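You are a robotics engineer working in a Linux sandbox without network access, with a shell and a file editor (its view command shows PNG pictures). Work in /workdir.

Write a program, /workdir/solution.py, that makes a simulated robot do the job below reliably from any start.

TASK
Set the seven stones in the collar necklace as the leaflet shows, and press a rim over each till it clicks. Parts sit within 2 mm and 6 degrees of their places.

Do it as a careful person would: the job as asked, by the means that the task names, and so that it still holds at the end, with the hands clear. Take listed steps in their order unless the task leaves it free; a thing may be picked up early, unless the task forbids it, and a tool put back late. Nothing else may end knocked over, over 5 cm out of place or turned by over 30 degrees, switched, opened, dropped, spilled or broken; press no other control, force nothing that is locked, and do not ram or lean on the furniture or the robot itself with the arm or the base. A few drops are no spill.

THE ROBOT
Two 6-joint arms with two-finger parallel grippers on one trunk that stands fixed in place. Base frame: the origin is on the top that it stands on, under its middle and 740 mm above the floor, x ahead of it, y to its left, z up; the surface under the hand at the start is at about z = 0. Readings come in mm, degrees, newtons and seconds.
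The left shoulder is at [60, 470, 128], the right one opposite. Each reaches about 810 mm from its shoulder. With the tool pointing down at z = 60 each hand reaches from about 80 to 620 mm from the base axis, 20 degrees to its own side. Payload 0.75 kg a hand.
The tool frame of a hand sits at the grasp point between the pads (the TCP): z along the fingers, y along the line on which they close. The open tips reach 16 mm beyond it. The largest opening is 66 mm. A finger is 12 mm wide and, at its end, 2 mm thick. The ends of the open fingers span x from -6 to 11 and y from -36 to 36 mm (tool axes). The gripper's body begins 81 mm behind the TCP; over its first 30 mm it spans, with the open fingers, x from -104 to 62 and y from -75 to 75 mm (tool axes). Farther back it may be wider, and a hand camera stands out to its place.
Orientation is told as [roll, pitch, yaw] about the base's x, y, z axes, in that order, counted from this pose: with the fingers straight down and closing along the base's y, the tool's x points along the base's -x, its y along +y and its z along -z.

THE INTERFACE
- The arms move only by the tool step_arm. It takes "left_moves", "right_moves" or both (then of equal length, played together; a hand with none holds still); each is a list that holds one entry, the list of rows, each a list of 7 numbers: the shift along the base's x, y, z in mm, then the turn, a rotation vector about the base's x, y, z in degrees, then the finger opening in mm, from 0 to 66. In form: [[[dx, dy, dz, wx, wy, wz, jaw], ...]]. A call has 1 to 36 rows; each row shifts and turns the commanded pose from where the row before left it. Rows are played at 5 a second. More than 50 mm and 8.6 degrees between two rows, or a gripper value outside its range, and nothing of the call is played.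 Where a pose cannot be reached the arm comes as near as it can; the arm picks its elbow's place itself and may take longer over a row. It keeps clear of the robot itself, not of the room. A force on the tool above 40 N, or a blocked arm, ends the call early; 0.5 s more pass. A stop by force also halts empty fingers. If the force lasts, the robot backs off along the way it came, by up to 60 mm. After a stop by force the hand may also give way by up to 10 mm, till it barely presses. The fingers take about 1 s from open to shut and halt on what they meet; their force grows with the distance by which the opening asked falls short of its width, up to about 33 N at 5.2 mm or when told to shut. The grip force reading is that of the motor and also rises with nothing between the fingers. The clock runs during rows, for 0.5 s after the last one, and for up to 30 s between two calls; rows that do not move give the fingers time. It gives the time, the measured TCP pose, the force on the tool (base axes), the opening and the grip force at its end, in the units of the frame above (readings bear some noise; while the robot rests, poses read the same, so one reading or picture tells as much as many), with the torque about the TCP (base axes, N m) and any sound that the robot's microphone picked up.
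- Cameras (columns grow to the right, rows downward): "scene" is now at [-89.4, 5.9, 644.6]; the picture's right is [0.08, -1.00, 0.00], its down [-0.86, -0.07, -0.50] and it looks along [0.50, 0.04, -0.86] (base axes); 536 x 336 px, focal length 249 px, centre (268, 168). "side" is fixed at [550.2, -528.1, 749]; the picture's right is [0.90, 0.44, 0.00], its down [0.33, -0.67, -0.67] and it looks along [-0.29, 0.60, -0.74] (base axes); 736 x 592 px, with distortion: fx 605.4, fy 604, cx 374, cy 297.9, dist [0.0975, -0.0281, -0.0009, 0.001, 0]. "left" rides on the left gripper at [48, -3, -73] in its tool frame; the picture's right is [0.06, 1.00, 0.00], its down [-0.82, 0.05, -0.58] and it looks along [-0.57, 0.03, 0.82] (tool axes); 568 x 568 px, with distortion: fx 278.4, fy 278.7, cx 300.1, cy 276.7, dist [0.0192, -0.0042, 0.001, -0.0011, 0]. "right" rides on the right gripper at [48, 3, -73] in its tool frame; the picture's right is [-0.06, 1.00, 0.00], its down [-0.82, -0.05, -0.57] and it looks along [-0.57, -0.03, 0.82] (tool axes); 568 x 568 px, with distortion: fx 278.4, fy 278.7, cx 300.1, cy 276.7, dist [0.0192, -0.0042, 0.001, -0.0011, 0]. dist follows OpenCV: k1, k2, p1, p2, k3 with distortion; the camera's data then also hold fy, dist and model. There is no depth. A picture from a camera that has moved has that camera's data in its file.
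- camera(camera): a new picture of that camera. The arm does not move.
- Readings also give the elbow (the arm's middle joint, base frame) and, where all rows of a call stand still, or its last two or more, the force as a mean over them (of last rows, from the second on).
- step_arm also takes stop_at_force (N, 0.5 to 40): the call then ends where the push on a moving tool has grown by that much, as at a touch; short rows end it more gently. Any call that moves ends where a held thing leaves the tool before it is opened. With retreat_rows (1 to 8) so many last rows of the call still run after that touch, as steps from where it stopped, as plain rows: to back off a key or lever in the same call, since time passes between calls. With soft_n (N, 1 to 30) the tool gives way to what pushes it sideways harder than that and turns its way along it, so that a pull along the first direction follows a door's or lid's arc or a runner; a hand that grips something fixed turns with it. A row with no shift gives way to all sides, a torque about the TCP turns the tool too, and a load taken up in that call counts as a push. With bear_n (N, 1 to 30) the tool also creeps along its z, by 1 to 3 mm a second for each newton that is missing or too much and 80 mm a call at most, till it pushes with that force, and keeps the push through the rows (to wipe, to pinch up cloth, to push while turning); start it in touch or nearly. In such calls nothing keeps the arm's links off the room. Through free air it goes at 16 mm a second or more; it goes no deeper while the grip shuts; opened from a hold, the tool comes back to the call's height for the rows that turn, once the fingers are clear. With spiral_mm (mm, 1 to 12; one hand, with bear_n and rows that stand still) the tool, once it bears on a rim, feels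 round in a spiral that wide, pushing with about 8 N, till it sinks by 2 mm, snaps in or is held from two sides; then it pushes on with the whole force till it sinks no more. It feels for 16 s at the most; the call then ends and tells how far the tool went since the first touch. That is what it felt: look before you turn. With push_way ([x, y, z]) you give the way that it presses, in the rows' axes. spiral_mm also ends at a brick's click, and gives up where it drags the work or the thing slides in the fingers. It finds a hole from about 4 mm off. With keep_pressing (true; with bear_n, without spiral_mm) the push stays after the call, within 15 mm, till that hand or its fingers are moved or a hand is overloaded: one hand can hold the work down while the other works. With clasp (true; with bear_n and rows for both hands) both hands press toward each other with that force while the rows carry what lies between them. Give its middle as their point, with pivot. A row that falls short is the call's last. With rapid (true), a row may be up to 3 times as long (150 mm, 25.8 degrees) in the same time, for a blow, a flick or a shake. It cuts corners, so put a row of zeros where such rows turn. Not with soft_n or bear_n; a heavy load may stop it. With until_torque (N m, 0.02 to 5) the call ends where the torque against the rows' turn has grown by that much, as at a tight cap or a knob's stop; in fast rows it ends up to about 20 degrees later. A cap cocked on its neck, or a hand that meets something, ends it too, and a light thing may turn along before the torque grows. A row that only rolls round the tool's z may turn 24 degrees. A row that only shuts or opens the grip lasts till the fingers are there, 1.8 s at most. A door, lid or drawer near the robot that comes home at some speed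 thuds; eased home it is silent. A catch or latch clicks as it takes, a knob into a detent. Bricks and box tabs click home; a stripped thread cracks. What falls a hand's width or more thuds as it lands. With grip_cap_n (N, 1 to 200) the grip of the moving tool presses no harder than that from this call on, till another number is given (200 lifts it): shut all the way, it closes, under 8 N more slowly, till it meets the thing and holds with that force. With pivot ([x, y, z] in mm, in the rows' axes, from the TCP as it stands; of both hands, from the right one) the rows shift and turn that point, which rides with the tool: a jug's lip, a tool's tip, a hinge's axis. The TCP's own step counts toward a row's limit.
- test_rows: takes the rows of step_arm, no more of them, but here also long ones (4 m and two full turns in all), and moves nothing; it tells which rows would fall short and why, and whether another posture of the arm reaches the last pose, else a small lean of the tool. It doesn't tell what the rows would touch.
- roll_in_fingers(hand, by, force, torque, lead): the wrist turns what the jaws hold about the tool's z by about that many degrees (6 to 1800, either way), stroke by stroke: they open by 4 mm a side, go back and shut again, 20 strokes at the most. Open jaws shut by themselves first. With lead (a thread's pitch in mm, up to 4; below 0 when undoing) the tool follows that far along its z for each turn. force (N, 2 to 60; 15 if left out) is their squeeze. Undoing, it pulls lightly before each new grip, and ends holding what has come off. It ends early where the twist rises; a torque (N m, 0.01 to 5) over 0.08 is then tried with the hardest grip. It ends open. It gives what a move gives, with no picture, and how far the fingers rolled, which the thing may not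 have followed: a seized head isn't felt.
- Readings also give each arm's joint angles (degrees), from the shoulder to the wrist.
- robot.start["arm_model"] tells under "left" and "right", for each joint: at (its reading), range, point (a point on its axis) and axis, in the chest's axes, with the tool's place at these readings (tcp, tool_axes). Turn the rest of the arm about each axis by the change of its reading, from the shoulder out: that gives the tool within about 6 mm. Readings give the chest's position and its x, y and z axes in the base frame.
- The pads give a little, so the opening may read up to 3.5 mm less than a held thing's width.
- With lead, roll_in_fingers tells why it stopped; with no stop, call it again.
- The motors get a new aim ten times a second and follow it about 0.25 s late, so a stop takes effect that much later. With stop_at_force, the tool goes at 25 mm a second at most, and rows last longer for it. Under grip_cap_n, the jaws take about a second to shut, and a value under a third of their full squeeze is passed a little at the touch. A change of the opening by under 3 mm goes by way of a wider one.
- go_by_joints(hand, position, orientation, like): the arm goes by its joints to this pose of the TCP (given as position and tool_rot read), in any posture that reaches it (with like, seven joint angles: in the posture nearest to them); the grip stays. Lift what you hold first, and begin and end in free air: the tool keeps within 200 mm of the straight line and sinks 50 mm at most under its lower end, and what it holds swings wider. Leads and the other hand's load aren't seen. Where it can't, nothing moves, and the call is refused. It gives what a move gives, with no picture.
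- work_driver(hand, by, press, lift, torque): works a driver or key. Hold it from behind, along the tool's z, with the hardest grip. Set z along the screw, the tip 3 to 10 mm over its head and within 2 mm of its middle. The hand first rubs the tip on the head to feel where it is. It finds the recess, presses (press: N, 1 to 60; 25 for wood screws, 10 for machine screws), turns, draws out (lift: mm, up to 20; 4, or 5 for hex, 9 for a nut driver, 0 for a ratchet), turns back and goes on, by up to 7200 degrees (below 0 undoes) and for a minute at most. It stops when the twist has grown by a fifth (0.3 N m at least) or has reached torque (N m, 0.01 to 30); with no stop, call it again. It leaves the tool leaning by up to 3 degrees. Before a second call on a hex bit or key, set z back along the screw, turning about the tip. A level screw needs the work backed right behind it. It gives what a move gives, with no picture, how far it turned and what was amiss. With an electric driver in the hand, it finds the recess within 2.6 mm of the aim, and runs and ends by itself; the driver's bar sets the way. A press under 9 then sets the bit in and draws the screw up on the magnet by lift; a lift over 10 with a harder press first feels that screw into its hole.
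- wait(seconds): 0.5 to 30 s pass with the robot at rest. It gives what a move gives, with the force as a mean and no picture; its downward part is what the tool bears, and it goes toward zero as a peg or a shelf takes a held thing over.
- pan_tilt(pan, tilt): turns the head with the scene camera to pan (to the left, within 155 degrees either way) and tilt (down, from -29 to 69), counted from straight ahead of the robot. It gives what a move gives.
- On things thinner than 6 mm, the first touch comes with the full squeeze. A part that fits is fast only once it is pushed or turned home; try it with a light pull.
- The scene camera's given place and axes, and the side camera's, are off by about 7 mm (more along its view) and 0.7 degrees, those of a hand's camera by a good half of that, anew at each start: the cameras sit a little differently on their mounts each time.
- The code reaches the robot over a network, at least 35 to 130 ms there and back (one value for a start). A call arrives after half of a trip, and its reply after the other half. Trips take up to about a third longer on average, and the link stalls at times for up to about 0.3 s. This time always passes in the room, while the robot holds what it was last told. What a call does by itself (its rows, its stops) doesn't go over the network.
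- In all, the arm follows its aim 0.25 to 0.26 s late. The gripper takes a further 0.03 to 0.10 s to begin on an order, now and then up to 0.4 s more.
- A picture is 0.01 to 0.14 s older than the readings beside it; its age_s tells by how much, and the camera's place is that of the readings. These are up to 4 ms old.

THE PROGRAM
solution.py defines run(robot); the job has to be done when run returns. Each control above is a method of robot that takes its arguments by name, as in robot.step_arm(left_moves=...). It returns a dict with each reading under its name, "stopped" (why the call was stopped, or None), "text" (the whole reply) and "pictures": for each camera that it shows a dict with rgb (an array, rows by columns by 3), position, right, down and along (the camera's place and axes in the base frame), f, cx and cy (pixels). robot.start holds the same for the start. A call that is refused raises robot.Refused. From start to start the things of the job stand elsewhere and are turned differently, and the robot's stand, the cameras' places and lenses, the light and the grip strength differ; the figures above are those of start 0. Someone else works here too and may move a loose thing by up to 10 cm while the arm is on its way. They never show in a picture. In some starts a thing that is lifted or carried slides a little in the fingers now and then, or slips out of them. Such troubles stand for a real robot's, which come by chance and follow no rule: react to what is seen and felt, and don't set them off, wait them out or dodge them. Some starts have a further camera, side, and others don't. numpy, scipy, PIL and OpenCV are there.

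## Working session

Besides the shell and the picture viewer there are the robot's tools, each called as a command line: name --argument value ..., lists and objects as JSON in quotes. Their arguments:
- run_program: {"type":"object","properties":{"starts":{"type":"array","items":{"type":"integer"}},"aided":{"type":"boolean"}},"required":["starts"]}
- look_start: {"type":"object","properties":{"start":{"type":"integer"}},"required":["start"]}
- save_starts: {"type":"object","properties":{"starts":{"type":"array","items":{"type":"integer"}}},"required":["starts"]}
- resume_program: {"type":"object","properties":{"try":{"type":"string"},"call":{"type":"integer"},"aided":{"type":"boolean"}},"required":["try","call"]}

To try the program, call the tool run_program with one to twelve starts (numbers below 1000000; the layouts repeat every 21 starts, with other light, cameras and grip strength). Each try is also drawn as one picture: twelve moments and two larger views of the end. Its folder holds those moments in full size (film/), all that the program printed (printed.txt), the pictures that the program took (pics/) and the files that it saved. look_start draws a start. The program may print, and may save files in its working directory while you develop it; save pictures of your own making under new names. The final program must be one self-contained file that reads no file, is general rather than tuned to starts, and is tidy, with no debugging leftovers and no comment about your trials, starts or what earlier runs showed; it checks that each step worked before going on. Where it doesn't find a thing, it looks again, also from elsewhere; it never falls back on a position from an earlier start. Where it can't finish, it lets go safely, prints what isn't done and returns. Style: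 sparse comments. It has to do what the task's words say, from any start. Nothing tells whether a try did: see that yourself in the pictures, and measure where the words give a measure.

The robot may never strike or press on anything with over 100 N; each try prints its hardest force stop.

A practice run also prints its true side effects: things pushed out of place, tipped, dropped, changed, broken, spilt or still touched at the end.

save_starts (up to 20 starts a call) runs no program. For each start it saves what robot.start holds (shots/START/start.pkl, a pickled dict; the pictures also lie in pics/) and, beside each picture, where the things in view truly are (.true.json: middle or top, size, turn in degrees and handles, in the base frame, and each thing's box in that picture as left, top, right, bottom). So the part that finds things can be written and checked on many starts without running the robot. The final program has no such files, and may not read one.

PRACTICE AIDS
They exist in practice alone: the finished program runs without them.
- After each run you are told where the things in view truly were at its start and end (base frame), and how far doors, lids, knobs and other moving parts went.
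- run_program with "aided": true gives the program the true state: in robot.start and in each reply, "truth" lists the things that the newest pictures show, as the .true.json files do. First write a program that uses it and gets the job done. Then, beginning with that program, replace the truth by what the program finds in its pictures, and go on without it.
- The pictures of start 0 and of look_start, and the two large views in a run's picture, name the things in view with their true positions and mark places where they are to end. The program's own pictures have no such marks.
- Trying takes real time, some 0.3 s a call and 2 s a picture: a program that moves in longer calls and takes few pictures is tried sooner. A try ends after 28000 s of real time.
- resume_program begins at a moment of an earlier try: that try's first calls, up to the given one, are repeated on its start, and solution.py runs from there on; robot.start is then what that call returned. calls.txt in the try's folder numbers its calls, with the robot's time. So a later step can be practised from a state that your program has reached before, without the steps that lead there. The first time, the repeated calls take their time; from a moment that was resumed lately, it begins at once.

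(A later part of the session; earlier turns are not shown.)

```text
truly, at the end (base frame, mm): turquoise cabochon middle [261.0, -19.0, 44.0], turned -33.0 degrees; carnelian cabochon middle [269.0, 17.0, 43.0], turned 117.0 degrees; carnelian cabochon middle [269.0, -56.0, 43.0], turned -156.0 degrees; moonstone cabochon middle [288.0, -82.0, 43.0], turned -98.0 degrees; moonstone cabochon middle [288.0, 43.0, 43.0], turned 154.0 degrees; lapis cabochon middle [313.0, 59.0, 43.0], turned -153.0 degrees; lapis cabochon middle [313.0, -98.0, 43.0], turned 34.0 degrees; large bezel rim middle [261.0, -20.0, 41.0], turned 76.0 degrees; medium bezel rim middle [269.0, -56.0, 41.0], turned 100.0 degrees; medium bezel rim middle [269.0, 17.0, 41.0], turned 50.0 degrees; small bezel rim middle [313.0, -98.0, 41.0], turned 156.0 degrees; small bezel rim middle [313.0, 59.0, 41.0], turned 23.0 degrees; small bezel rim middle [288.0, -82.0, 41.0], turned 136.0 degrees; small bezel rim middle [288.0, 43.0, 41.0], turned 110.0 degrees; purple cloth middle [377.0, -473.0, 0.0], its own corners [[249.0, -343.0, 1.0], [245.0, -592.0, 1.0], [497.0, -599.0, 1.0], [501.0, -350.0, 2.0]], 100% lying open; collar setting block middle [335.0, -20.0, 24.0], turned -90.0 degrees

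  release at [-22.02  79.37  37.62] tips [-22.37  79.17  41.44]
    288 move l d=20.0 miss [ 0.02  1.08 -0.29] F [2.5, -3.5, -0.4] 
  289 look l  tips [-22.36  80.3   60.45] yaw -157 lean [-0.21  0.29] corr [ 0.12  0.63 -0.95] 103 0.74 blk [ 0.5   0.66 -0.28] op 32.6
  fit seated small rim shift [-1.3  -0.27  0.  ] share 0.71 truth-model [-0.59 -0.64  0.7 ] tilt 0
289 t=576 PICK right small rim [ -35.32 -274.91   16.2 ] 
    291 move l d=239.4 miss [ 1.3  -0.66  3.42] F [1.7, -3.3, 2.8] 
    292 move r d=139.8 miss [-1.88 -2.66 -0.24] F [2.3, 1.3, -0.5] 
  293 look r  tips [ -37.38 -277.54   43.08] yaw 90 lean [-0.88  0.5 ] corr [-0.26 -0.29  0.26] 377 0.56 blk [-0.02 -0.19 -0.28] op 35.0
    294 move r d=6.7 miss [-3.27  1.39 -1.56] F [0.2, 1.5, -0.6] 
  295 look r  tips [ -38.23 -273.83   35.75] yaw 90 lean [-0.45  0.48] corr [ 0.38  0.21 -0.12] 367 0.54 blk [ 0.03 -0.29 -0.2 ] op 35.0
    296 move r d=16.0 miss [-0.8   0.32 -1.66] F [7.8, 6.6, -2.7] 
    297 move r d=1.1 miss [0.06 0.67 3.04] F [-3.0, -3.8, -1.7] 
    298 move r d=3.1 miss [0.21 0.09 0.13] F [1.7, 1.7, -2.9] 
  hold small rim [ -34.76 -275.23   16.2 ] tilt 0 offset [0.14 0.25 3.24] op 24.8
299 t=600 INSERT right 6 [-22.54 -79.07  37.3 ]
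    300 move r d=200.3 miss [-0.78  0.58 -0.91] F [-3.6, -2.0, -3.9] 
  301 look r  tips [-23.6  -78.5   57.49] yaw 156 lean [-0.39  0.06] corr [ 0.07  0.1  -0.16] 91 0.61 blk [ 0.09 -0.31 -0.08] op 24.8
  fit check_load small rim shift [-0.05  0.04  0.  ] share 0.74 truth-model [-0.51  0.55 -0.25] tilt 1
    302 move r d=10.0 miss [0.02 0.66 1.08] F [-1.9, -2.8, -1.4] 
  303 look r  tips [-22.46 -78.39  48.95] yaw 156 lean [-0.01  0.13] corr [-0.08 -0.05  0.25] 87 0.61 blk [ 0.12 -0.25 -0.06] op 24.8
    304 move r d=1.6 miss [-0.74 -0.75 -1.59] F [-1.3, -2.8, -2.1] 
    305 move r d=1.9 miss [0.54 1.56 0.94] F [1.6, 1.7, -0.3] 
    306 move r d=1.9 miss [ 0.24  0.72 -0.6 ] F [-4.2, -7.5, -3.6] 
   TEXT 307 heard: snap
    307 move r d=6.9 miss [0.33 0.24 0.85] F [-4.5, -6.0, -1.0] contact
  release at [-21.97 -78.93  37.66] tips [-22.02 -78.8   40.9 ]
    309 move r d=20.0 miss [ 1.49  1.48 -1.22] F [2.5, 4.9, -1.3] 
  310 look r  tips [-20.83 -77.58  59.56] yaw 156 lean [0.03 0.23] corr [-0.17 -0.22 -0.69] 110 0.70 blk [0.33 0.06 0.01] op 33.0
  fit seated small rim shift [-0.55  0.12  0.  ] share 0.74 truth-model [-0.06  0.81  0.7 ] tilt 0
    312 move r d=242.4 miss [1.77 1.26 3.17] F [-0.5, 0.8, 1.5] 
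END calls 312 pics 81 sim 628 real 815 cpu 21

start 5: the program ran to its end; ended at 627 s after 299 calls; force stops 0; side effects: none; picture: runs/012_start5/film.png
truly, at the start (base frame, mm): turquoise cabochon middle [155.0, 108.0, 6.0], turned -80.0 degrees; carnelian cabochon middle [340.0, 298.0, 22.0], turned 127.0 degrees; carnelian cabochon middle [340.0, 174.0, 22.0], turned 164.0 degrees; moonstone cabochon middle [250.0, 259.0, 22.0], turned -159.0 degrees; moonstone cabochon middle [250.0, 167.0, 22.0], turned -122.0 degrees; lapis cabochon middle [250.0, 213.0, 22.0], turned -85.0 degrees; lapis cabochon middle [250.0, 305.0, 22.0], turned -48.0 degrees; large bezel rim middle [340.0, -176.0, 20.0], turned 90.0 degrees; medium bezel rim middle [340.0, -114.0, 20.0], turned 90.0 degrees; medium bezel rim middle [340.0, -238.0, 20.0], turned 90.0 degrees; small bezel rim middle [250.0, -245.0, 20.0], turned 90.0 degrees; small bezel rim middle [250.0, -199.0, 20.0], turned 90.0 degrees; small bezel rim middle [250.0, -153.0, 20.0], turned 90.0 degrees; small bezel rim middle [250.0, -107.0, 20.0], turned 90.0 degrees; collar setting block middle [285.0, 30.0, 24.0], turned -90.0 degrees; green work board middle [325.0, 30.0, 8.0], turned -90.0 degrees
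truly, at the end (base frame, mm): turquoise cabochon middle [211.0, 30.0, 44.0], turned -140.0 degrees; carnelian cabochon middle [219.0, 66.0, 43.0], turned 118.0 degrees; carnelian cabochon middle [219.0, -7.0, 43.0], turned -156.0 degrees; moonstone cabochon middle [238.0, -33.0, 43.0], turned -113.0 degrees; moonstone cabochon middle [237.0, 91.0, 43.0], turned 177.0 degrees; lapis cabochon middle [262.0, 108.0, 43.0], turned -151.0 degrees; lapis cabochon middle [263.0, -49.0, 43.0], turned 18.0 degrees; large bezel rim middle [211.0, 29.0, 41.0], turned 76.0 degrees; medium bezel rim middle [219.0, -7.0, 41.0], turned 101.0 degrees; medium bezel rim middle [219.0, 66.0, 41.0], turned 51.0 degrees; small bezel rim middle [263.0, -49.0, 41.0], turned 157.0 degrees; small bezel rim middle [262.0, 108.0, 41.0], turned 23.0 degrees; small bezel rim middle [238.0, -33.0, 41.0], turned 137.0 degrees; small bezel rim middle [237.0, 92.0, 41.0], turned 44.0 degrees; purple cloth middle [327.0, -423.0, 0.0], its own corners [[199.0, -293.0, 1.0], [195.0, -542.0, 1.0], [447.0, -549.0, 1.0], [451.0, -300.0, 2.0]], 100% lying open; collar setting block middle [285.0, 30.0, 24.0], turned -90.0 degrees
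 op 24.6
    270 move l d=1.3 miss [ 0.05  0.4  -0.14] F [-0.7, 0.6, -1.7] 
    271 move l d=7.4 miss [-0.23  0.06  2.21] F [-3.0, 4.3, -1.5] contact
   TEXT 272 heard: snap
    273 PRESS 2 [ 0.03  0.57 -1.29] [1.3, -3.3, 4.2]
  release at [-22.57  78.75  37.7 ] tips [-22.13  78.89  41.42]
    275 move l d=20.0 miss [-1.16 -0.04  0.14] F [0.5, 0.2, -1.8] 
  276 look l  tips [-22.76  78.12  61.47] yaw -156 lean [0.05 0.13] corr [ 0.13 -0.02 -0.38] 115 0.72 blk [ 0.16 -0.46  0.1 ] op 32.8
  fit seated small rim shift [-1.11 -0.34  0.  ] share 0.77 truth-model [-0.73 -0.36  0.7 ] tilt 0
276 t=574 PICK right small rim [ -35.28 -274.88   16.2 ] 
    278 move l d=240.7 miss [-1.1  -0.04  1.37] F [-0.7, -1.0, 1.0] 
    279 move r d=137.5 miss [-2.51 -0.47 -2.74] F [-2.5, -1.1, -4.2] 
  280 look r  tips [ -37.73 -275.23   40.22] yaw 90 lean [-0.24 -0.41] corr [-0.04  0.15  0.09] 340 0.54 blk [-0.24 -0.92  0.03] op 35.0
    281 move r d=20.2 miss [ 0.44 -0.23 -0.5 ] F [2.5, 5.3, -0.8] 
  hold small rim [ -34.74 -275.26   16.2 ] tilt 0 offset [-0.4   0.73  3.5 ] op 24.8
282 t=593 INSERT right 6 [-22.49 -79.79  37.3 ]
    283 move r d=199.9 miss [ 0.21 -1.6  -1.36] F [-3.5, -5.9, -3.6] 
  284 look r  tips [-22.   -81.15  57.04] yaw 156 lean [-0.13 -0.18] corr [-0.11 -0.24 -0.24] 82 0.80 blk [-0.05 -0.73  0.23] op 24.8
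  fit check_load small rim shift [-0.07  0.33  0.  ] share 0.80 truth-model [-0.63  1.    0.46] tilt 1
    285 move r d=9.3 miss [1.32 1.15 1.86] F [2.5, 3.8, -0.3] 
  286 look r  tips [-20.33 -78.67  49.92] yaw 156 lean [0.15 0.22] corr [ 0.16 -0.12 -0.02] 85 0.80 blk [-0.06 -0.69  0.24] op 24.8
    287 move r d=2.7 miss [0.41 0.09 1.87] F [-1.1, -4.0, -1.0] 
    288 move r d=1.9 miss [0.61 1.29 0.49] F [4.0, 6.9, 1.6] 
    289 move r d=1.5 miss [-0.06 -0.23 -0.12] F [0.0, 1.4, -0.7] 
    290 move r d=7.4 miss [0.62 1.07 3.41] F [-2.5, -3.7, -0.1] contact
    292 PRESS 2 [-0.04 -0.77 -1.9 ] [-3.8, -7.3, 3.7]
   TEXT 293 heard: snap
    294 PRESS 5 [-0.44 -0.48 -1.1 ] [-5.2, -7.9, 7.2]
  release at [-21.92 -79.88  37.21] tips [-21.4  -80.07  40.7 ]
    296 move r d=20.0 miss [ 0.25 -0.14 -1.43] F [1.5, 1.9, -0.5] 
  297 look r  tips [-20.92 -81.04  59.47] yaw 156 lean [ 0.05 -0.21] corr [ 0.12 -0.03  0.04] 103 0.79 blk [-0.15 -0.56  0.28] op 33.2
  fit seated small rim shift [-0.65  0.37  0.  ] share 0.79 truth-model [0.06 0.54 0.7 ] tilt 0
    299 move r d=239.5 miss [-0.7  -0.57  0.77] F [0.8, -0.8, 0.9] 
END calls 299 pics 77 sim 627 real 787 cpu 21

start 6: the program ran to its end; ended at 630 s after 298 calls; force stops 0; side effects: none; picture: runs/012_start6/film.png
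truly, at the start (base frame, mm): turquoise cabochon middle [398.0, 365.0, 6.0], turned -17.0 degrees; carnelian cabochon middle [390.0, 298.0, 22.0], turned 127.0 degrees; carnelian cabochon middle [390.0, 174.0, 22.0], turned 164.0 degrees; moonstone cabochon middle [300.0, 259.0, 22.0], turned -159.0 degrees; moonstone cabochon middle [300.0, 167.0, 22.0], turned -122.0 degrees; lapis cabochon middle [300.0, 213.0, 22.0], turned -85.0 degrees; lapis cabochon middle [300.0, 305.0, 22.0], turned -48.0 degrees; large bezel rim middle [390.0, -176.0, 20.0], turned 90.0 degrees; medium bezel rim middle [390.0, -114.0, 20.0], turned 90.0 degrees; medium bezel rim middle [390.0, -238.0, 20.0], turned 90.0 degrees; small bezel rim middle [300.0, -245.0, 20.0], turned 90.0 degrees; small bezel rim middle [300.0, -199.0, 20.0], turned 90.0 degrees; small bezel rim middle [300.0, -153.0, 20.0], turned 90.0 degrees; small bezel rim middle [300.0, -107.0, 20.0], turned 90.0 degrees; collar setting block middle [335.0, 30.0, 24.0], turned -90.0 degrees; green work board middle [375.0, 30.0, 8.0], turned -90.0 degrees
truly, at the end (base frame, mm): turquoise cabochon middle [261.0, 30.0, 44.0], turned -16.0 degrees; carnelian cabochon middle [269.0, 66.0, 43.0], turned 117.0 degrees; carnelian cabochon middle [269.0, -6.0, 43.0], turned -156.0 degrees; moonstone cabochon middle [288.0, -32.0, 43.0], turned -112.0 degrees; moonstone cabochon middle [288.0, 92.0, 43.0], turned 176.0 degrees; lapis cabochon middle [313.0, 109.0, 43.0], turned -151.0 degrees; lapis cabochon middle [313.0, -49.0, 43.0], turned 20.0 degrees; large bezel rim middle [261.0, 30.0, 41.0], turned 75.0 degrees; medium bezel rim middle [269.0, -6.0, 41.0], turned 100.0 degrees; medium bezel rim middle [269.0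, 66.0, 41.0], turned 52.0 degrees; small bezel rim middle [313.0, -49.0, 41.0], turned 156.0 degrees; small bezel rim middle [313.0, 109.0, 41.0], turned 9.0 degrees; small bezel rim middle [288.0, -32.0, 41.0], turned 136.0 degrees; small bezel rim middle [288.0, 93.0, 41.0], turned 44.0 degrees; purple cloth middle [377.0, -423.0, 0.0], its own corners [[249.0, -293.0, 1.0], [245.0, -542.0, 1.0], [497.0, -549.0, 1.0], [501.0, -300.0, 2.0]], 100% lying open; collar setting block middle [335.0, 30.0, 24.0], turned -90.0 degrees
.0, 6.7, -3.4] 
    269 move l d=0.9 miss [-0.22  0.25  0.4 ] F [-1.2, 3.8, -1.6] 
    270 move l d=7.8 miss [ 0.71 -0.38  2.55] F [1.9, -2.3, 2.1] contact
   TEXT 271 heard: snap
    272 PRESS 2 [-0.11  0.35 -0.91] [1.5, -1.4, 7.0]
  release at [-21.72  79.15  38.42] tips [-20.94  79.46  41.16]
    274 move l d=20.0 miss [ 1.02 -2.67  0.06] F [6.5, -10.4, 1.5] 
  275 look l  tips [-19.95  77.19  61.16] yaw -156 lean [ 0.23 -0.21] corr [ 0.04 -0.22 -0.  ] 112 0.79 blk [ 0.19  0.25 -0.02] op 33.1
  fit seated small rim shift [-0.72 -0.45  0.  ] share 0.81 truth-model [ 0.07 -0.13  0.7 ] tilt 0
275 t=577 PICK right small rim [ -35.27 -274.9    16.2 ] 
    277 move l d=242.2 miss [-0.25 -0.02  0.32] F [3.2, -2.2, 3.4] 
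    278 move r d=137.9 miss [-0.05  0.02 -2.19] F [3.7, 3.8, -1.1] 
  279 look r  tips [ -35.33 -274.68   40.95] yaw 90 lean [-0.33 -0.31] corr [0.03 0.26 0.04] 393 0.56 blk [ 0.04 -0.15 -0.08] op 34.9
    280 move r d=20.8 miss [0.03 0.78 0.22] F [3.7, 4.7, -0.6] 
    281 move r d=1.4 miss [0.75 0.07 1.11] F [1.0, 0.6, -3.1] 
    282 move r d=1.3 miss [ 0.28 -0.08  0.5 ] F [-0.5, -0.8, -3.0] 
  hold small rim [ -35.1  -274.97   16.2 ] tilt 0 offset [0.34 0.61 3.61] op 24.8
283 t=600 INSERT right 6 [-22.37 -78.98  37.3 ]
    284 move r d=200.0 miss [-0.25 -0.68  1.38] F [1.8, 2.0, -0.6] 
  285 look r  tips [-22.7  -79.58  60.24] yaw 156 lean [ 0.07 -0.01] corr [ 0.23 -0.13  0.17] 86 0.60 blk [ 0.03 -0.15 -0.06] op 24.8
  fit check_load small rim shift [-0.08  0.14  0.  ] share 0.74 truth-model [-0.61  0.72  0.37] tilt 1
    286 move r d=12.3 miss [-0.53 -1.66 -1.54] F [-1.0, -2.2, -2.2] 
  287 look r  tips [-23.49 -80.4   46.56] yaw 156 lean [-0.18 -0.25] corr [ 0.03  0.02 -0.31] 78 0.59 blk [ 0.   -0.16 -0.08] op 24.8
    288 move r d=2.2 miss [ 0.17  0.15 -0.47] F [1.3, 2.6, -0.4] 
    289 move r d=7.0 miss [0.57 0.85 3.04] F [1.4, 3.0, 0.1] contact
    291 PRESS 2 [-0.23 -0.44 -1.51] [3.3, 4.0, 6.5]
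   TEXT 292 heard: snap
    293 PRESS 5 [ 0.23 -0.44 -1.01] [0.4, -2.0, 7.0]
  release at [-21.76 -79.15  37.32] tips [-22.03 -79.03  40.93]
    295 move r d=20.0 miss [0.81 0.94 0.49] F [-1.4, -2.4, -2.7] 
  296 look r  tips [-21.28 -77.93  61.25] yaw 156 lean [0.12 0.13] corr [-0.2  -0.13 -0.27] 108 0.68 blk [ 0.26 -0.12  0.02] op 33.1
  fit seated small rim shift [-0.34  0.24  0.  ] share 0.81 truth-model [ 0.01 -0.01  0.7 ] tilt 0
    298 move r d=241.2 miss [-0.17  0.48  2.53] F [3.9, 4.7, 3.7] 
END calls 298 pics 77 sim 630 real 790 cpu 20

start 7: the program ran to its end; ended at 721 s after 346 calls; force stops 0; side effects: none; picture: runs/012_start7/film.png
truly, at the start (base frame, mm): turquoise cabochon middle [202.0, 117.0, 6.0], turned -94.0 degrees; carnelian cabochon middle [390.0, 248.0, 22.0], turned 127.0 degrees; carnelian cabochon middle [390.0, 124.0, 22.0], turned 164.0 degrees; moonstone cabochon middle [300.0, 209.0, 22.0], turned -159.0 degrees; moonstone cabochon middle [300.0, 117.0, 22.0], turned -122.0 degrees; lapis cabochon middle [300.0, 163.0, 22.0], turned -85.0 degrees; lapis cabochon middle [300.0, 255.0, 22.0], turned -48.0 degrees; large bezel rim middle [390.0, -226.0, 20.0], turned 90.0 degrees; medium bezel rim middle [390.0, -164.0, 20.0], turned 90.0 degrees; medium bezel rim middle [390.0, -288.0, 20.0], turned 90.0 degrees; small bezel rim middle [300.0, -295.0, 20.0], turned 90.0 degrees; small bezel rim middle [300.0, -249.0, 20.0], turned 90.0 degrees; small bezel rim middle [300.0, -203.0, 20.0], turned 90.0 degrees; small bezel rim middle [300.0, -157.0, 20.0], turned 90.0 degrees; collar setting block middle [335.0, -20.0, 24.0], turned -90.0 degrees; green work board middle [375.0, -20.0, 8.0], turned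 -90.0 degrees
truly, at the end (base frame, mm): turquoise cabochon middle [260.0, -20.0, 44.0], turned -124.0 degrees; carnelian cabochon middle [268.0, 17.0, 43.0], turned 114.0 degrees; carnelian cabochon middle [268.0, -56.0, 43.0], turned -127.0 degrees; moonstone cabochon middle [287.0, -82.0, 43.0], turned -69.0 degrees; moonstone cabochon middle [287.0, 43.0, 43.0], turned 178.0 degrees; lapis cabochon middle [312.0, 59.0, 43.0], turned -150.0 degrees; lapis cabochon middle [312.0, -99.0, 43.0], turned 33.0 degrees; large bezel rim middle [260.0, -20.0, 41.0], turned 76.0 degrees; medium bezel rim middle [268.0, -56.0, 41.0], turned 103.0 degrees; medium bezel rim middle [268.0, 16.0, 41.0], turned 51.0 degrees; small bezel rim middle [312.0, -99.0, 41.0], turned 157.0 degrees; small bezel rim middle [312.0, 59.0, 41.0], turned 9.0 degrees; small bezel rim middle [287.0, -82.0, 41.0], turned 137.0 degrees; small bezel rim middle [287.0, 42.0, 41.0], turned 57.0 degrees; purple cloth middle [377.0, -474.0, 0.0], its own corners [[249.0, -343.0, 1.0], [244.0, -592.0, 1.0], [497.0, -599.0, 1.0], [501.0, -350.0, 2.0]], 100% lying open; collar setting block middle [334.0, -20.0, 24.0], turned -90.0 degrees
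   317 move l d=2.0 miss [-0.04  0.62  0.5 ] F [-3.0, 4.6, -2.8] 
    318 move l d=8.0 miss [ 0.19 -0.03  2.59] F [-1.4, 1.5, -1.2] contact
   TEXT 319 heard: snap
    320 PRESS 2 [-0.09  0.57 -1.12] [3.3, -6.2, 9.4]
  release at [-22.49  79.75  38.27] tips [-23.44  79.35  40.81]
    322 move l d=20.0 miss [-0.54  0.96  1.07] F [-1.4, 3.5, -2.9] 
  323 look l  tips [-24.19  80.93  60.42] yaw -156 lean [-0.09  0.05] corr [ 0.01 -0.24  0.03] 104 0.76 blk [-0.93  0.58 -0.02] op 33.2
  fit seated small rim shift [-0.47 -0.42  0.  ] share 0.79 truth-model [ 0.19 -0.46  0.7 ] tilt 0
323 t=668 PICK right small rim [ -35.28 -274.97   16.2 ] 
    325 move l d=238.5 miss [ 0.51 -0.32  0.82] F [2.9, -1.0, 1.3] 
    326 move r d=141.4 miss [-0.88 -0.78 -3.94] F [2.2, 3.1, -3.1] 
  327 look r  tips [ -36.23 -275.47   39.18] yaw 90 lean [-0.43 -0.46] corr [-0.07  0.03 -0.12] 393 0.60 blk [-0.69  0.17  0.05] op 35.0
    328 move r d=19.0 miss [ 0.68 -1.4  -1.  ] F [5.0, 4.1, -2.5] 
    329 move r d=1.6 miss [ 0.41  0.48 -0.14] F [0.6, 1.9, -4.4] 
  hold small rim [ -35.08 -275.21   16.2 ] tilt 0 offset [0.08 0.21 3.16] op 24.8
330 t=689 INSERT right 6 [-22.92 -78.72  37.3 ]
    331 move r d=200.7 miss [-0.13 -1.06  0.84] F [0.1, 1.2, -2.2] 
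  332 look r  tips [-23.01 -80.44  59.4 ] yaw 156 lean [0.02 0.01] corr [ 0.18 -0.27 -0.13] 95 0.75 blk [-0.71  0.02  0.06] op 24.8
  fit check_load small rim shift [-0.1   0.04  0.  ] share 0.77 truth-model [-0.06  0.47 -0.25] tilt 1
    333 move r d=12.1 miss [-1.14 -0.65 -0.18] F [-2.6, -1.7, -2.7] 
  334 look r  tips [-24.01 -79.59  47.44] yaw 157 lean [ 0.01 -0.11] corr [-0.02  0.05  0.39] 86 0.70 blk [-0.7   0.03  0.06] op 24.8
    335 move r d=1.3 miss [-0.1   0.78  0.22] F [3.9, 7.5, 0.0] 
    336 move r d=0.8 miss [ 0.34 -0.22  0.22] F [-1.2, 0.0, -2.0] 
    337 move r d=8.0 miss [ 0.03 -0.25  2.13] F [-6.2, -9.5, -3.9] contact
    339 PRESS 2 [-0.14 -0.11 -0.33] [0.7, -0.6, 4.4]
   TEXT 340 heard: snap
    341 PRESS 5 [-0.24  0.02 -0.93] [-2.4, -2.4, 4.6]
  release at [-23.32 -79.3   37.66] tips [-23.32 -79.27  40.82]
    343 move r d=20.0 miss [ 1.17  1.01 -1.24] F [6.8, 11.6, -0.2] 
  344 look r  tips [-21.46 -78.86  59.9 ] yaw 157 lean [ 0.02 -0.25] corr [-0.07  0.23 -0.04] 117 0.75 blk [-0.86 -0.27  0.09] op 33.2
  fit seated small rim shift [-0.54  0.4   0.  ] share 0.85 truth-model [0.03 0.18 0.7 ] tilt 0
    346 move r d=241.0 miss [-0.53 -0.42  3.42] F [-2.7, -1.4, 0.0] 
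END calls 346 pics 84 sim 721 real 884 cpu 21

start 11: the program ran to its end; ended at 619 s after 305 calls; force stops 0; side effects: none; picture: runs/012_start11/film.png
truly, at the start (base frame, mm): turquoise cabochon middle [298.0, 350.0, 6.0], turned 176.0 degrees; carnelian cabochon middle [390.0, 248.0, 22.0], turned 127.0 degrees; carnelian cabochon middle [390.0, 124.0, 22.0], turned 164.0 degrees; moonstone cabochon middle [300.0, 209.0, 22.0], turned -159.0 degrees; moonstone cabochon middle [300.0, 117.0, 22.0], turned -122.0 degrees; lapis cabochon middle [300.0, 163.0, 22.0], turned -85.0 degrees; lapis cabochon middle [300.0, 255.0, 22.0], turned -48.0 degrees; large bezel rim middle [390.0, -226.0, 20.0], turned 90.0 degrees; medium bezel rim middle [390.0, -164.0, 20.0], turned 90.0 degrees; medium bezel rim middle [390.0, -288.0, 20.0], turned 90.0 degrees; small bezel rim middle [300.0, -295.0, 20.0], turned 90.0 degrees; small bezel rim middle [300.0, -249.0, 20.0], turned 90.0 degrees; small bezel rim middle [300.0, -203.0, 20.0], turned 90.0 degrees; small bezel rim middle [300.0, -157.0, 20.0], turned 90.0 degrees; collar setting block middle [335.0, -20.0, 24.0], turned -90.0 degrees; green work board middle [375.0, -20.0, 8.0], turned -90.0 degrees
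truly, at the end (base frame, mm): turquoise cabochon middle [261.0, -20.0, 44.0], turned 174.0 degrees; carnelian cabochon middle [269.0, 16.0, 43.0], turned 117.0 degrees; carnelian cabochon middle [269.0, -57.0, 43.0], turned -155.0 degrees; moonstone cabochon middle [288.0, -82.0, 43.0], turned -96.0 degrees; moonstone cabochon middle [288.0, 42.0, 43.0], turned 177.0 degrees; lapis cabochon middle [312.0, 58.0, 43.0], turned -151.0 degrees; lapis cabochon middle [313.0, -99.0, 43.0], turned 33.0 degrees; large bezel rim middle [261.0, -20.0, 41.0], turned 75.0 degrees; medium bezel rim middle [269.0, -57.0, 41.0], turned 100.0 degrees; medium bezel rim middle [269.0, 16.0, 41.0], turned 50.0 degrees; small bezel rim middle [313.0, -99.0, 41.0], turned 156.0 degrees; small bezel rim middle [313.0, 59.0, 41.0], turned 10.0 degrees; small bezel rim middle [288.0, -83.0, 41.0], turned 137.0 degrees; small bezel rim middle [288.0, 42.0, 41.0], turned 42.0 degrees; purple cloth middle [377.0, -474.0, 0.0], its own corners [[249.0, -343.0, 1.0], [244.0, -592.0, 1.0], [497.0, -599.0, 1.0], [501.0, -350.0, 2.0]], 100% lying open; collar setting block middle [335.0, -20.0, 24.0], turned -90.0 degrees
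278 move l d=10.8 miss [-0.15 -0.71 -0.83] F [0.6, 2.3, -1.2] 
  279 look l  tips [-23.33  77.7   46.79] yaw -156 lean [ 0.18 -0.02] corr [0.11 0.12 0.24] 90 0.73 blk [ 0.12 -0.17  0.15] op 24.9
    280 move l d=1.4 miss [ 0.16 -0.42 -0.65] F [2.9, -5.8, 0.0] 
    281 move l d=6.9 miss [ 0.55 -0.06  2.48] F [-4.0, 6.3, -1.2] contact
   TEXT 282 heard: snap
    283 PRESS 2 [-0.09  0.25  0.16] [-0.8, 1.1, 5.7]
  release at [-21.95  78.9   39.45] tips [-22.48  78.62  43.01]
    285 move l d=20.0 miss [ 1.25  0.04 -0.53] F [4.5, -7.9, 1.0] 
  286 look l  tips [-20.77  78.88  62.33] yaw -156 lean [-0.09  0.09] corr [-0.1   0.1  -0.47] 113 0.76 blk [ 0.17  0.1  -0.11] op 32.5
  fit seated small rim shift [-0.7  -0.33  0.  ] share 0.85 truth-model [-0.03 -0.01  0.7 ] tilt 0
286 t=574 PICK right small rim [ -35.19 -274.98   16.2 ] 
    288 move l d=240.0 miss [0.05 1.06 2.98] F [2.2, -1.7, 0.5] 
    289 move r d=137.4 miss [-0.85 -1.51 -0.59] F [4.9, 3.8, -0.4] 
  290 look r  tips [ -36.46 -276.39   42.34] yaw 90 lean [-0.28 -0.36] corr [-0.11 -0.17 -0.02] 370 0.53 blk [-0.04 -0.53 -0.07] op 35.1
    291 move r d=22.3 miss [-0.15 -0.14 -1.08] F [4.4, 2.5, -2.9] 
  hold small rim [ -34.95 -274.7    16.2 ] tilt 0 offset [-0.34 -0.34  2.92] op 24.9
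292 t=593 INSERT right 6 [-22.44 -79.37  37.3 ]
    293 move r d=199.8 miss [ 0.15 -0.11 -0.22] F [3.5, 6.6, -0.2] 
  294 look r  tips [-21.63 -80.12  57.67] yaw 156 lean [0.09 0.06] corr [-0.23 -0.31 -0.59] 76 0.55 blk [ 0.15 -0.44  0.08] op 24.9
  fit check_load small rim shift [ 0.61 -0.11  0.  ] share 0.71 truth-model [ 0.94 -0.02  0.25] tilt 1
    295 move r d=10.5 miss [-0.88 -1.55  1.13] F [-4.2, -6.6, -4.2] 
  296 look r  tips [-22.81 -81.14  48.34] yaw 156 lean [ 0.01 -0.01] corr [-0.14  0.05 -0.15] 71 0.55 blk [ 0.21 -0.38  0.12] op 24.9
    297 move r d=2.3 miss [-0.05  0.5  -0.05] F [0.6, 2.5, -0.4] 
    298 move r d=7.5 miss [-0.13  0.56  1.14] F [2.8, 4.8, 1.8] contact
   TEXT 300 heard: snap
    300 PRESS 2 [-0.2  -0.01 -0.88] [-0.1, -1.7, 6.0]
  release at [-22.29 -78.83  37.06] tips [-22.25 -78.83  39.98]
    302 move r d=20.0 miss [ 1.13  0.93 -0.4 ] F [2.1, 3.1, -1.5] 
  303 look r  tips [-20.78 -77.9   60.45] yaw 156 lean [ 0.07 -0.01] corr [ 0.25 -0.03  0.42] 99 0.67 blk [ 0.04 -0.2  -0.07] op 33.1
  fit seated small rim shift [-0.43  0.35  0.  ] share 0.77 truth-model [0.35 0.04 0.7 ] tilt 0
    305 move r d=241.7 miss [0.33 1.38 2.59] F [3.4, 1.4, -0.6] 
END calls 305 pics 77 sim 619 real 803 cpu 19

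start 12: the program ran to its end; ended at 601 s after 294 calls; force stops 0; side effects: none; picture: runs/012_start12/film.png
truly, at the start (base frame, mm): turquoise cabochon middle [427.0, 325.0, 14.0], turned 5.0 degrees; carnelian cabochon middle [340.0, 298.0, 22.0], turned 127.0 degrees; carnelian cabochon middle [340.0, 174.0, 22.0], turned 164.0 degrees; moonstone cabochon middle [250.0, 259.0, 22.0], turned -159.0 degrees; moonstone cabochon middle [250.0, 167.0, 22.0], turned -122.0 degrees; lapis cabochon middle [250.0, 213.0, 22.0], turned -85.0 degrees; lapis cabochon middle [250.0, 305.0, 22.0], turned -48.0 degrees; large bezel rim middle [340.0, -176.0, 20.0], turned 90.0 degrees; medium bezel rim middle [340.0, -114.0, 20.0], turned 90.0 degrees; medium bezel rim middle [340.0, -238.0, 20.0], turned 90.0 degrees; small bezel rim middle [250.0, -245.0, 20.0], turned 90.0 degrees; small bezel rim middle [250.0, -199.0, 20.0], turned 90.0 degrees; small bezel rim middle [250.0, -153.0, 20.0], turned 90.0 degrees; small bezel rim middle [250.0, -107.0, 20.0], turned 90.0 degrees; collar setting block middle [285.0, 30.0, 24.0], turned -90.0 degrees; green work board middle [325.0, 30.0, 8.0], turned -90.0 degrees
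truly, at the end (base frame, mm): turquoise cabochon middle [210.0, 29.0, 44.0], turned 6.0 degrees; carnelian cabochon middle [218.0, 65.0, 43.0], turned 117.0 degrees; carnelian cabochon middle [218.0, -7.0, 43.0], turned -156.0 degrees; moonstone cabochon middle [237.0, -33.0, 43.0], turned -113.0 degrees; moonstone cabochon middle [237.0, 92.0, 43.0], turned 176.0 degrees; lapis cabochon middle [262.0, 108.0, 43.0], turned -150.0 degrees; lapis cabochon middle [262.0, -50.0, 43.0], turned 18.0 degrees; large bezel rim middle [210.0, 29.0, 41.0], turned 75.0 degrees; medium bezel rim middle [218.0, -7.0, 41.0], turned 100.0 degrees; medium bezel rim middle [218.0, 65.0, 41.0], turned 50.0 degrees; small bezel rim middle [262.0, -50.0, 41.0], turned 156.0 degrees; small bezel rim middle [262.0, 108.0, 41.0], turned 9.0 degrees; small bezel rim middle [237.0, -33.0, 41.0], turned 137.0 degrees; small bezel rim middle [237.0, 91.0, 41.0], turned 43.0 degrees; purple cloth middle [327.0, -423.0, 0.0], its own corners [[199.0, -293.0, 1.0], [195.0, -542.0, 1.0], [447.0, -549.0, 1.0], [451.0, -300.0, 2.0]], 100% lying open; collar setting block middle [284.0, 29.0, 24.0], turned -90.0 degrees
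23.04  79.27  45.35] yaw -156 lean [-0.23  0.33] corr [ 0.03 -0.   -0.11] 87 0.73 blk [-0.49 -0.59 -0.05] op 24.9
    269 move l d=2.0 miss [ 0.08 -0.84  0.21] F [1.2, -1.4, -0.9] 
    270 move l d=0.8 miss [ 0.05 -0.8   0.09] F [-2.9, 5.9, -3.5] 
    271 move l d=0.9 miss [-0.05  0.08  0.2 ] F [-4.9, 6.5, -3.6] 
   TEXT 272 heard: snap
    272 move l d=7.7 miss [ 0.02 -0.46  1.27] F [-3.1, 4.9, -3.2] contact
  release at [-22.73  77.91  38.06] tips [-22.85  77.81  40.75]
    274 move l d=20.0 miss [ 1.11 -1.26  1.13] F [2.4, -6.4, 0.8] 
  275 look l  tips [-21.7   76.49  61.62] yaw -156 lean [ 0.16 -0.05] corr [ 0.07  0.27 -0.51] 119 0.79 blk [-0.33 -0.62 -0.19] op 32.3
  fit seated small rim shift [-1.02 -0.33  0.  ] share 0.79 truth-model [-0.63 -0.32  0.7 ] tilt 0
275 t=554 PICK right small rim [ -35.37 -274.99   16.2 ] 
    277 move l d=242.2 miss [ 0.18 -1.04  2.56] F [1.3, 0.6, 3.6] 
    278 move r d=139.3 miss [-0.5  -0.1  -2.18] F [5.0, 7.5, 0.3] 
  279 look r  tips [ -35.98 -274.96   41.06] yaw 90 lean [-0.31 -0.47] corr [-0.09  0.17 -0.04] 361 0.56 blk [-0.48 -1.01 -0.19] op 35.0
    280 move r d=20.9 miss [-0.64 -0.54 -1.43] F [2.0, 2.8, -2.2] 
  hold small rim [ -35.15 -275.12   16.2 ] tilt 0 offset [-0.44 -0.41  2.58] op 24.9
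281 t=573 INSERT right 6 [-23.02 -79.8   37.3 ]
    282 move r d=199.9 miss [ 2.1  -1.02  1.85] F [3.5, 5.2, 0.7] 
  283 look r  tips [-19.74 -81.67  59.33] yaw 156 lean [ 0.11 -0.04] corr [ 0.25 -0.21 -0.03] 90 0.74 blk [-0.38 -1.   -0.06] op 24.9
  fit check_load small rim shift [ 0.27 -0.04  0.  ] share 0.68 truth-model [0.14 0.49 0.25] tilt 2
    284 move r d=12.9 miss [ 0.19  0.52 -0.74] F [6.7, 13.0, 1.5] 
  285 look r  tips [-21.99 -79.39  46.46] yaw 156 lean [0.21 0.09] corr [0.05 0.13 0.21] 86 0.73 blk [-0.36 -1.01 -0.01] op 24.9
    286 move r d=0.8 miss [-0.04  0.57  0.81] F [4.2, 10.0, 0.9] 
    287 move r d=8.3 miss [-0.02  0.79  1.39] F [0.9, 2.9, 1.0] contact
   TEXT 288 heard: snap
    289 PRESS 2 [-0.47 -0.63 -0.82] [2.5, 5.2, 6.8]
  release at [-23.22 -79.79  37.37] tips [-22.91 -79.9   39.94]
    291 move r d=20.0 miss [ 0.05 -1.49 -1.67] F [0.7, 0.0, -1.6] 
  292 look r  tips [-22.14 -81.4   57.4 ] yaw 157 lean [-0.24 -0.53] corr [-0.18  0.05 -0.68] 106 0.76 blk [-0.41 -1.11  0.14] op 32.9
  fit seated small rim shift [-1.06  0.33  0.  ] share 0.75 truth-model [-0.48  0.03  0.7 ] tilt 0
    294 move r d=239.9 miss [-0.72 -0.35  2.89] F [-3.2, -2.2, -2.0] 
END calls 294 pics 79 sim 601 real 797 cpu 20

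start 13: the program ran to its end; ended at 740 s after 370 calls; force stops 0; side effects: none; picture: runs/012_start13/film.png
truly, at the start (base frame, mm): turquoise cabochon middle [251.0, 265.0, 14.0], turned -139.0 degrees; carnelian cabochon middle [390.0, 298.0, 22.0], turned 127.0 degrees; carnelian cabochon middle [390.0, 174.0, 22.0], turned 164.0 degrees; moonstone cabochon middle [300.0, 259.0, 22.0], turned -159.0 degrees; moonstone cabochon middle [300.0, 167.0, 22.0], turned -122.0 degrees; lapis cabochon middle [300.0, 213.0, 22.0], turned -85.0 degrees; lapis cabochon middle [300.0, 305.0, 22.0], turned -48.0 degrees; large bezel rim middle [390.0, -176.0, 20.0], turned 90.0 degrees; medium bezel rim middle [390.0, -114.0, 20.0], turned 90.0 degrees; medium bezel rim middle [390.0, -238.0, 20.0], turned 90.0 degrees; small bezel rim middle [300.0, -245.0, 20.0], turned 90.0 degrees; small bezel rim middle [300.0, -199.0, 20.0], turned 90.0 degrees; small bezel rim middle [300.0, -153.0, 20.0], turned 90.0 degrees; small bezel rim middle [300.0, -107.0, 20.0], turned 90.0 degrees; collar setting block middle [335.0, 30.0, 24.0], turned -90.0 degrees; green work board middle [375.0, 30.0, 8.0], turned -90.0 degrees
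truly, at the end (base frame, mm): turquoise cabochon middle [261.0, 30.0, 44.0], turned -155.0 degrees; carnelian cabochon middle [269.0, 66.0, 43.0], turned 98.0 degrees; carnelian cabochon middle [269.0, -6.0, 43.0], turned -155.0 degrees; moonstone cabochon middle [288.0, -32.0, 43.0], turned -113.0 degrees; moonstone cabochon middle [288.0, 92.0, 43.0], turned 177.0 degrees; lapis cabochon middle [312.0, 109.0, 43.0], turned -151.0 degrees; lapis cabochon middle [313.0, -49.0, 43.0], turned 17.0 degrees; large bezel rim middle [261.0, 30.0, 41.0], turned 75.0 degrees; medium bezel rim middle [269.0, -6.0, 41.0], turned 100.0 degrees; medium bezel rim middle [269.0, 66.0, 41.0], turned 36.0 degrees; small bezel rim middle [313.0, -49.0, 41.0], turned 158.0 degrees; small bezel rim middle [313.0, 109.0, 41.0], turned 23.0 degrees; small bezel rim middle [288.0, -32.0, 41.0], turned 137.0 degrees; small bezel rim middle [288.0, 92.0, 41.0], turned 43.0 degrees; purple cloth middle [377.0, -424.0, 0.0], its own corners [[249.0, -293.0, 1.0], [244.0, -542.0, 1.0], [497.0, -549.0, 1.0], [501.0, -300.0, 2.0]], 100% lying open; collar setting block middle [335.0, 30.0, 24.0], turned -90.0 degrees
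 
    340 move l d=7.4 miss [ 0.26 -0.4   3.58] F [-6.3, 9.3, -2.6] contact
    342 PRESS 2 [-0.68  0.91 -1.5 ] [0.9, -2.5, 5.8]
   TEXT 343 heard: snap
    344 PRESS 5 [ 0.06 -0.24 -0.9 ] [-1.6, 1.6, 6.5]
  release at [-22.57  79.21  37.98] tips [-22.91  79.03  40.16]
    346 move l d=20.0 miss [0.24 0.13 0.57] F [4.8, -6.3, -0.3] 
  347 look l  tips [-22.59  78.86  60.79] yaw -156 lean [ 0.19 -0.34] corr [ 0.08 -0.17  0.05] 106 0.76 blk [-0.1   0.25  0.07] op 32.5
  fit seated small rim shift [-0.12 -0.27  0.  ] share 0.73 truth-model [ 0.49 -0.09  0.7 ] tilt 0
347 t=688 PICK right small rim [ -35.3  -274.94   16.2 ] 
    349 move l d=240.4 miss [-0.19 -1.28  1.46] F [-3.0, 1.4, -0.4] 
    350 move r d=137.2 miss [-0.53 -1.97 -3.14] F [-1.1, -1.0, -4.9] 
  351 look r  tips [ -35.8  -277.01   39.97] yaw 90 lean [-0.43 -0.1 ] corr [-0.04 -0.02 -0.11] 368 0.57 blk [-0.15 -0.18  0.  ] op 35.0
    352 move r d=19.9 miss [ 0.69 -1.23  0.56] F [-3.2, -2.2, -3.8] 
    353 move r d=2.1 miss [-0.08  0.14 -1.61] F [-5.0, -3.8, -5.9] 
    354 move r d=1.6 miss [-0.03  0.06  0.48] F [-1.8, -2.7, -1.7] 
  hold small rim [ -35.12 -274.98   16.2 ] tilt 0 offset [1.07 0.86 3.59] op 24.9
355 t=711 INSERT right 6 [-22.43 -79.05  37.3 ]
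    356 move r d=199.5 miss [ 0.72 -0.16  3.22] F [-0.2, -1.0, -1.3] 
  357 look r  tips [-22.88 -78.94  62.38] yaw 157 lean [0.41 0.26] corr [-0.11 -0.12  0.18] 103 0.75 blk [-0.07 -0.1   0.06] op 24.9
  fit check_load small rim shift [-0.53  0.16  0.  ] share 0.77 truth-model [-0.13  0.35  0.2 ] tilt 1
    358 move r d=14.5 miss [-0.56 -0.4  -0.99] F [-7.3, -10.7, -5.2] 
  359 look r  tips [-23.81 -79.17  46.51] yaw 157 lean [-0.33 -0.31] corr [-0.19 -0.29 -0.61] 87 0.71 blk [ 0.02 -0.11  0.13] op 24.9
    360 move r d=1.8 miss [ 0.3   0.29 -0.9 ] F [9.5, 14.4, 1.9] 
    361 move r d=6.6 miss [-0.14 -0.59  1.96] F [-8.9, -12.9, -4.7] contact
    363 PRESS 2 [ 0.29 -0.29 -0.7 ] [1.0, 1.8, 6.8]
   TEXT 364 heard: snap
    365 PRESS 5 [ 0.1   0.54 -1.08] [2.3, 5.5, 11.6]
  release at [-21.9  -79.41  36.97] tips [-22.61 -79.1   40.56]
    367 move r d=20.0 miss [ 0.35 -0.79 -0.87] F [3.9, 6.0, 0.0] 
  368 look r  tips [-22.25 -80.31  59.37] yaw 157 lean [-0.05 -0.09] corr [-0.13 -0.24 -0.42] 115 0.77 blk [ 0.24 -0.17  0.21] op 32.9
  fit seated small rim shift [-0.81  0.15  0.  ] share 0.81 truth-model [-0.24  0.12  0.7 ] tilt 0
    370 move r d=239.9 miss [ 0.66 -0.45  3.47] F [-4.2, -3.5, -5.2] 
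END calls 370 pics 84 sim 740 real 909 cpu 21

start 14: the program ran to its end; ended at 618 s after 300 calls; force stops 1, the hardest at 40 N; side effects: none; picture: runs/012_start14/film.png
truly, at the start (base frame, mm): turquoise cabochon middle [415.0, 295.0, 10.0], turned 44.0 degrees; carnelian cabochon middle [340.0, 248.0, 22.0], turned 127.0 degrees; carnelian cabochon middle [340.0, 124.0, 22.0], turned 164.0 degrees; moonstone cabochon middle [250.0, 209.0, 22.0], turned -159.0 degrees; moonstone cabochon middle [250.0, 117.0, 22.0], turned -122.0 degrees; lapis cabochon middle [250.0, 163.0, 22.0], turned -85.0 degrees; lapis cabochon middle [250.0, 255.0, 22.0], turned -48.0 degrees; large bezel rim middle [340.0, -226.0, 20.0], turned 90.0 degrees; medium bezel rim middle [340.0, -164.0, 20.0], turned 90.0 degrees; medium bezel rim middle [340.0, -288.0, 20.0], turned 90.0 degrees; small bezel rim middle [250.0, -295.0, 20.0], turned 90.0 degrees; small bezel rim middle [250.0, -249.0, 20.0], turned 90.0 degrees; small bezel rim middle [250.0, -203.0, 20.0], turned 90.0 degrees; small bezel rim middle [250.0, -157.0, 20.0], turned 90.0 degrees; collar setting block middle [285.0, -20.0, 24.0], turned -90.0 degrees; green work board middle [325.0, -20.0, 8.0], turned -90.0 degrees
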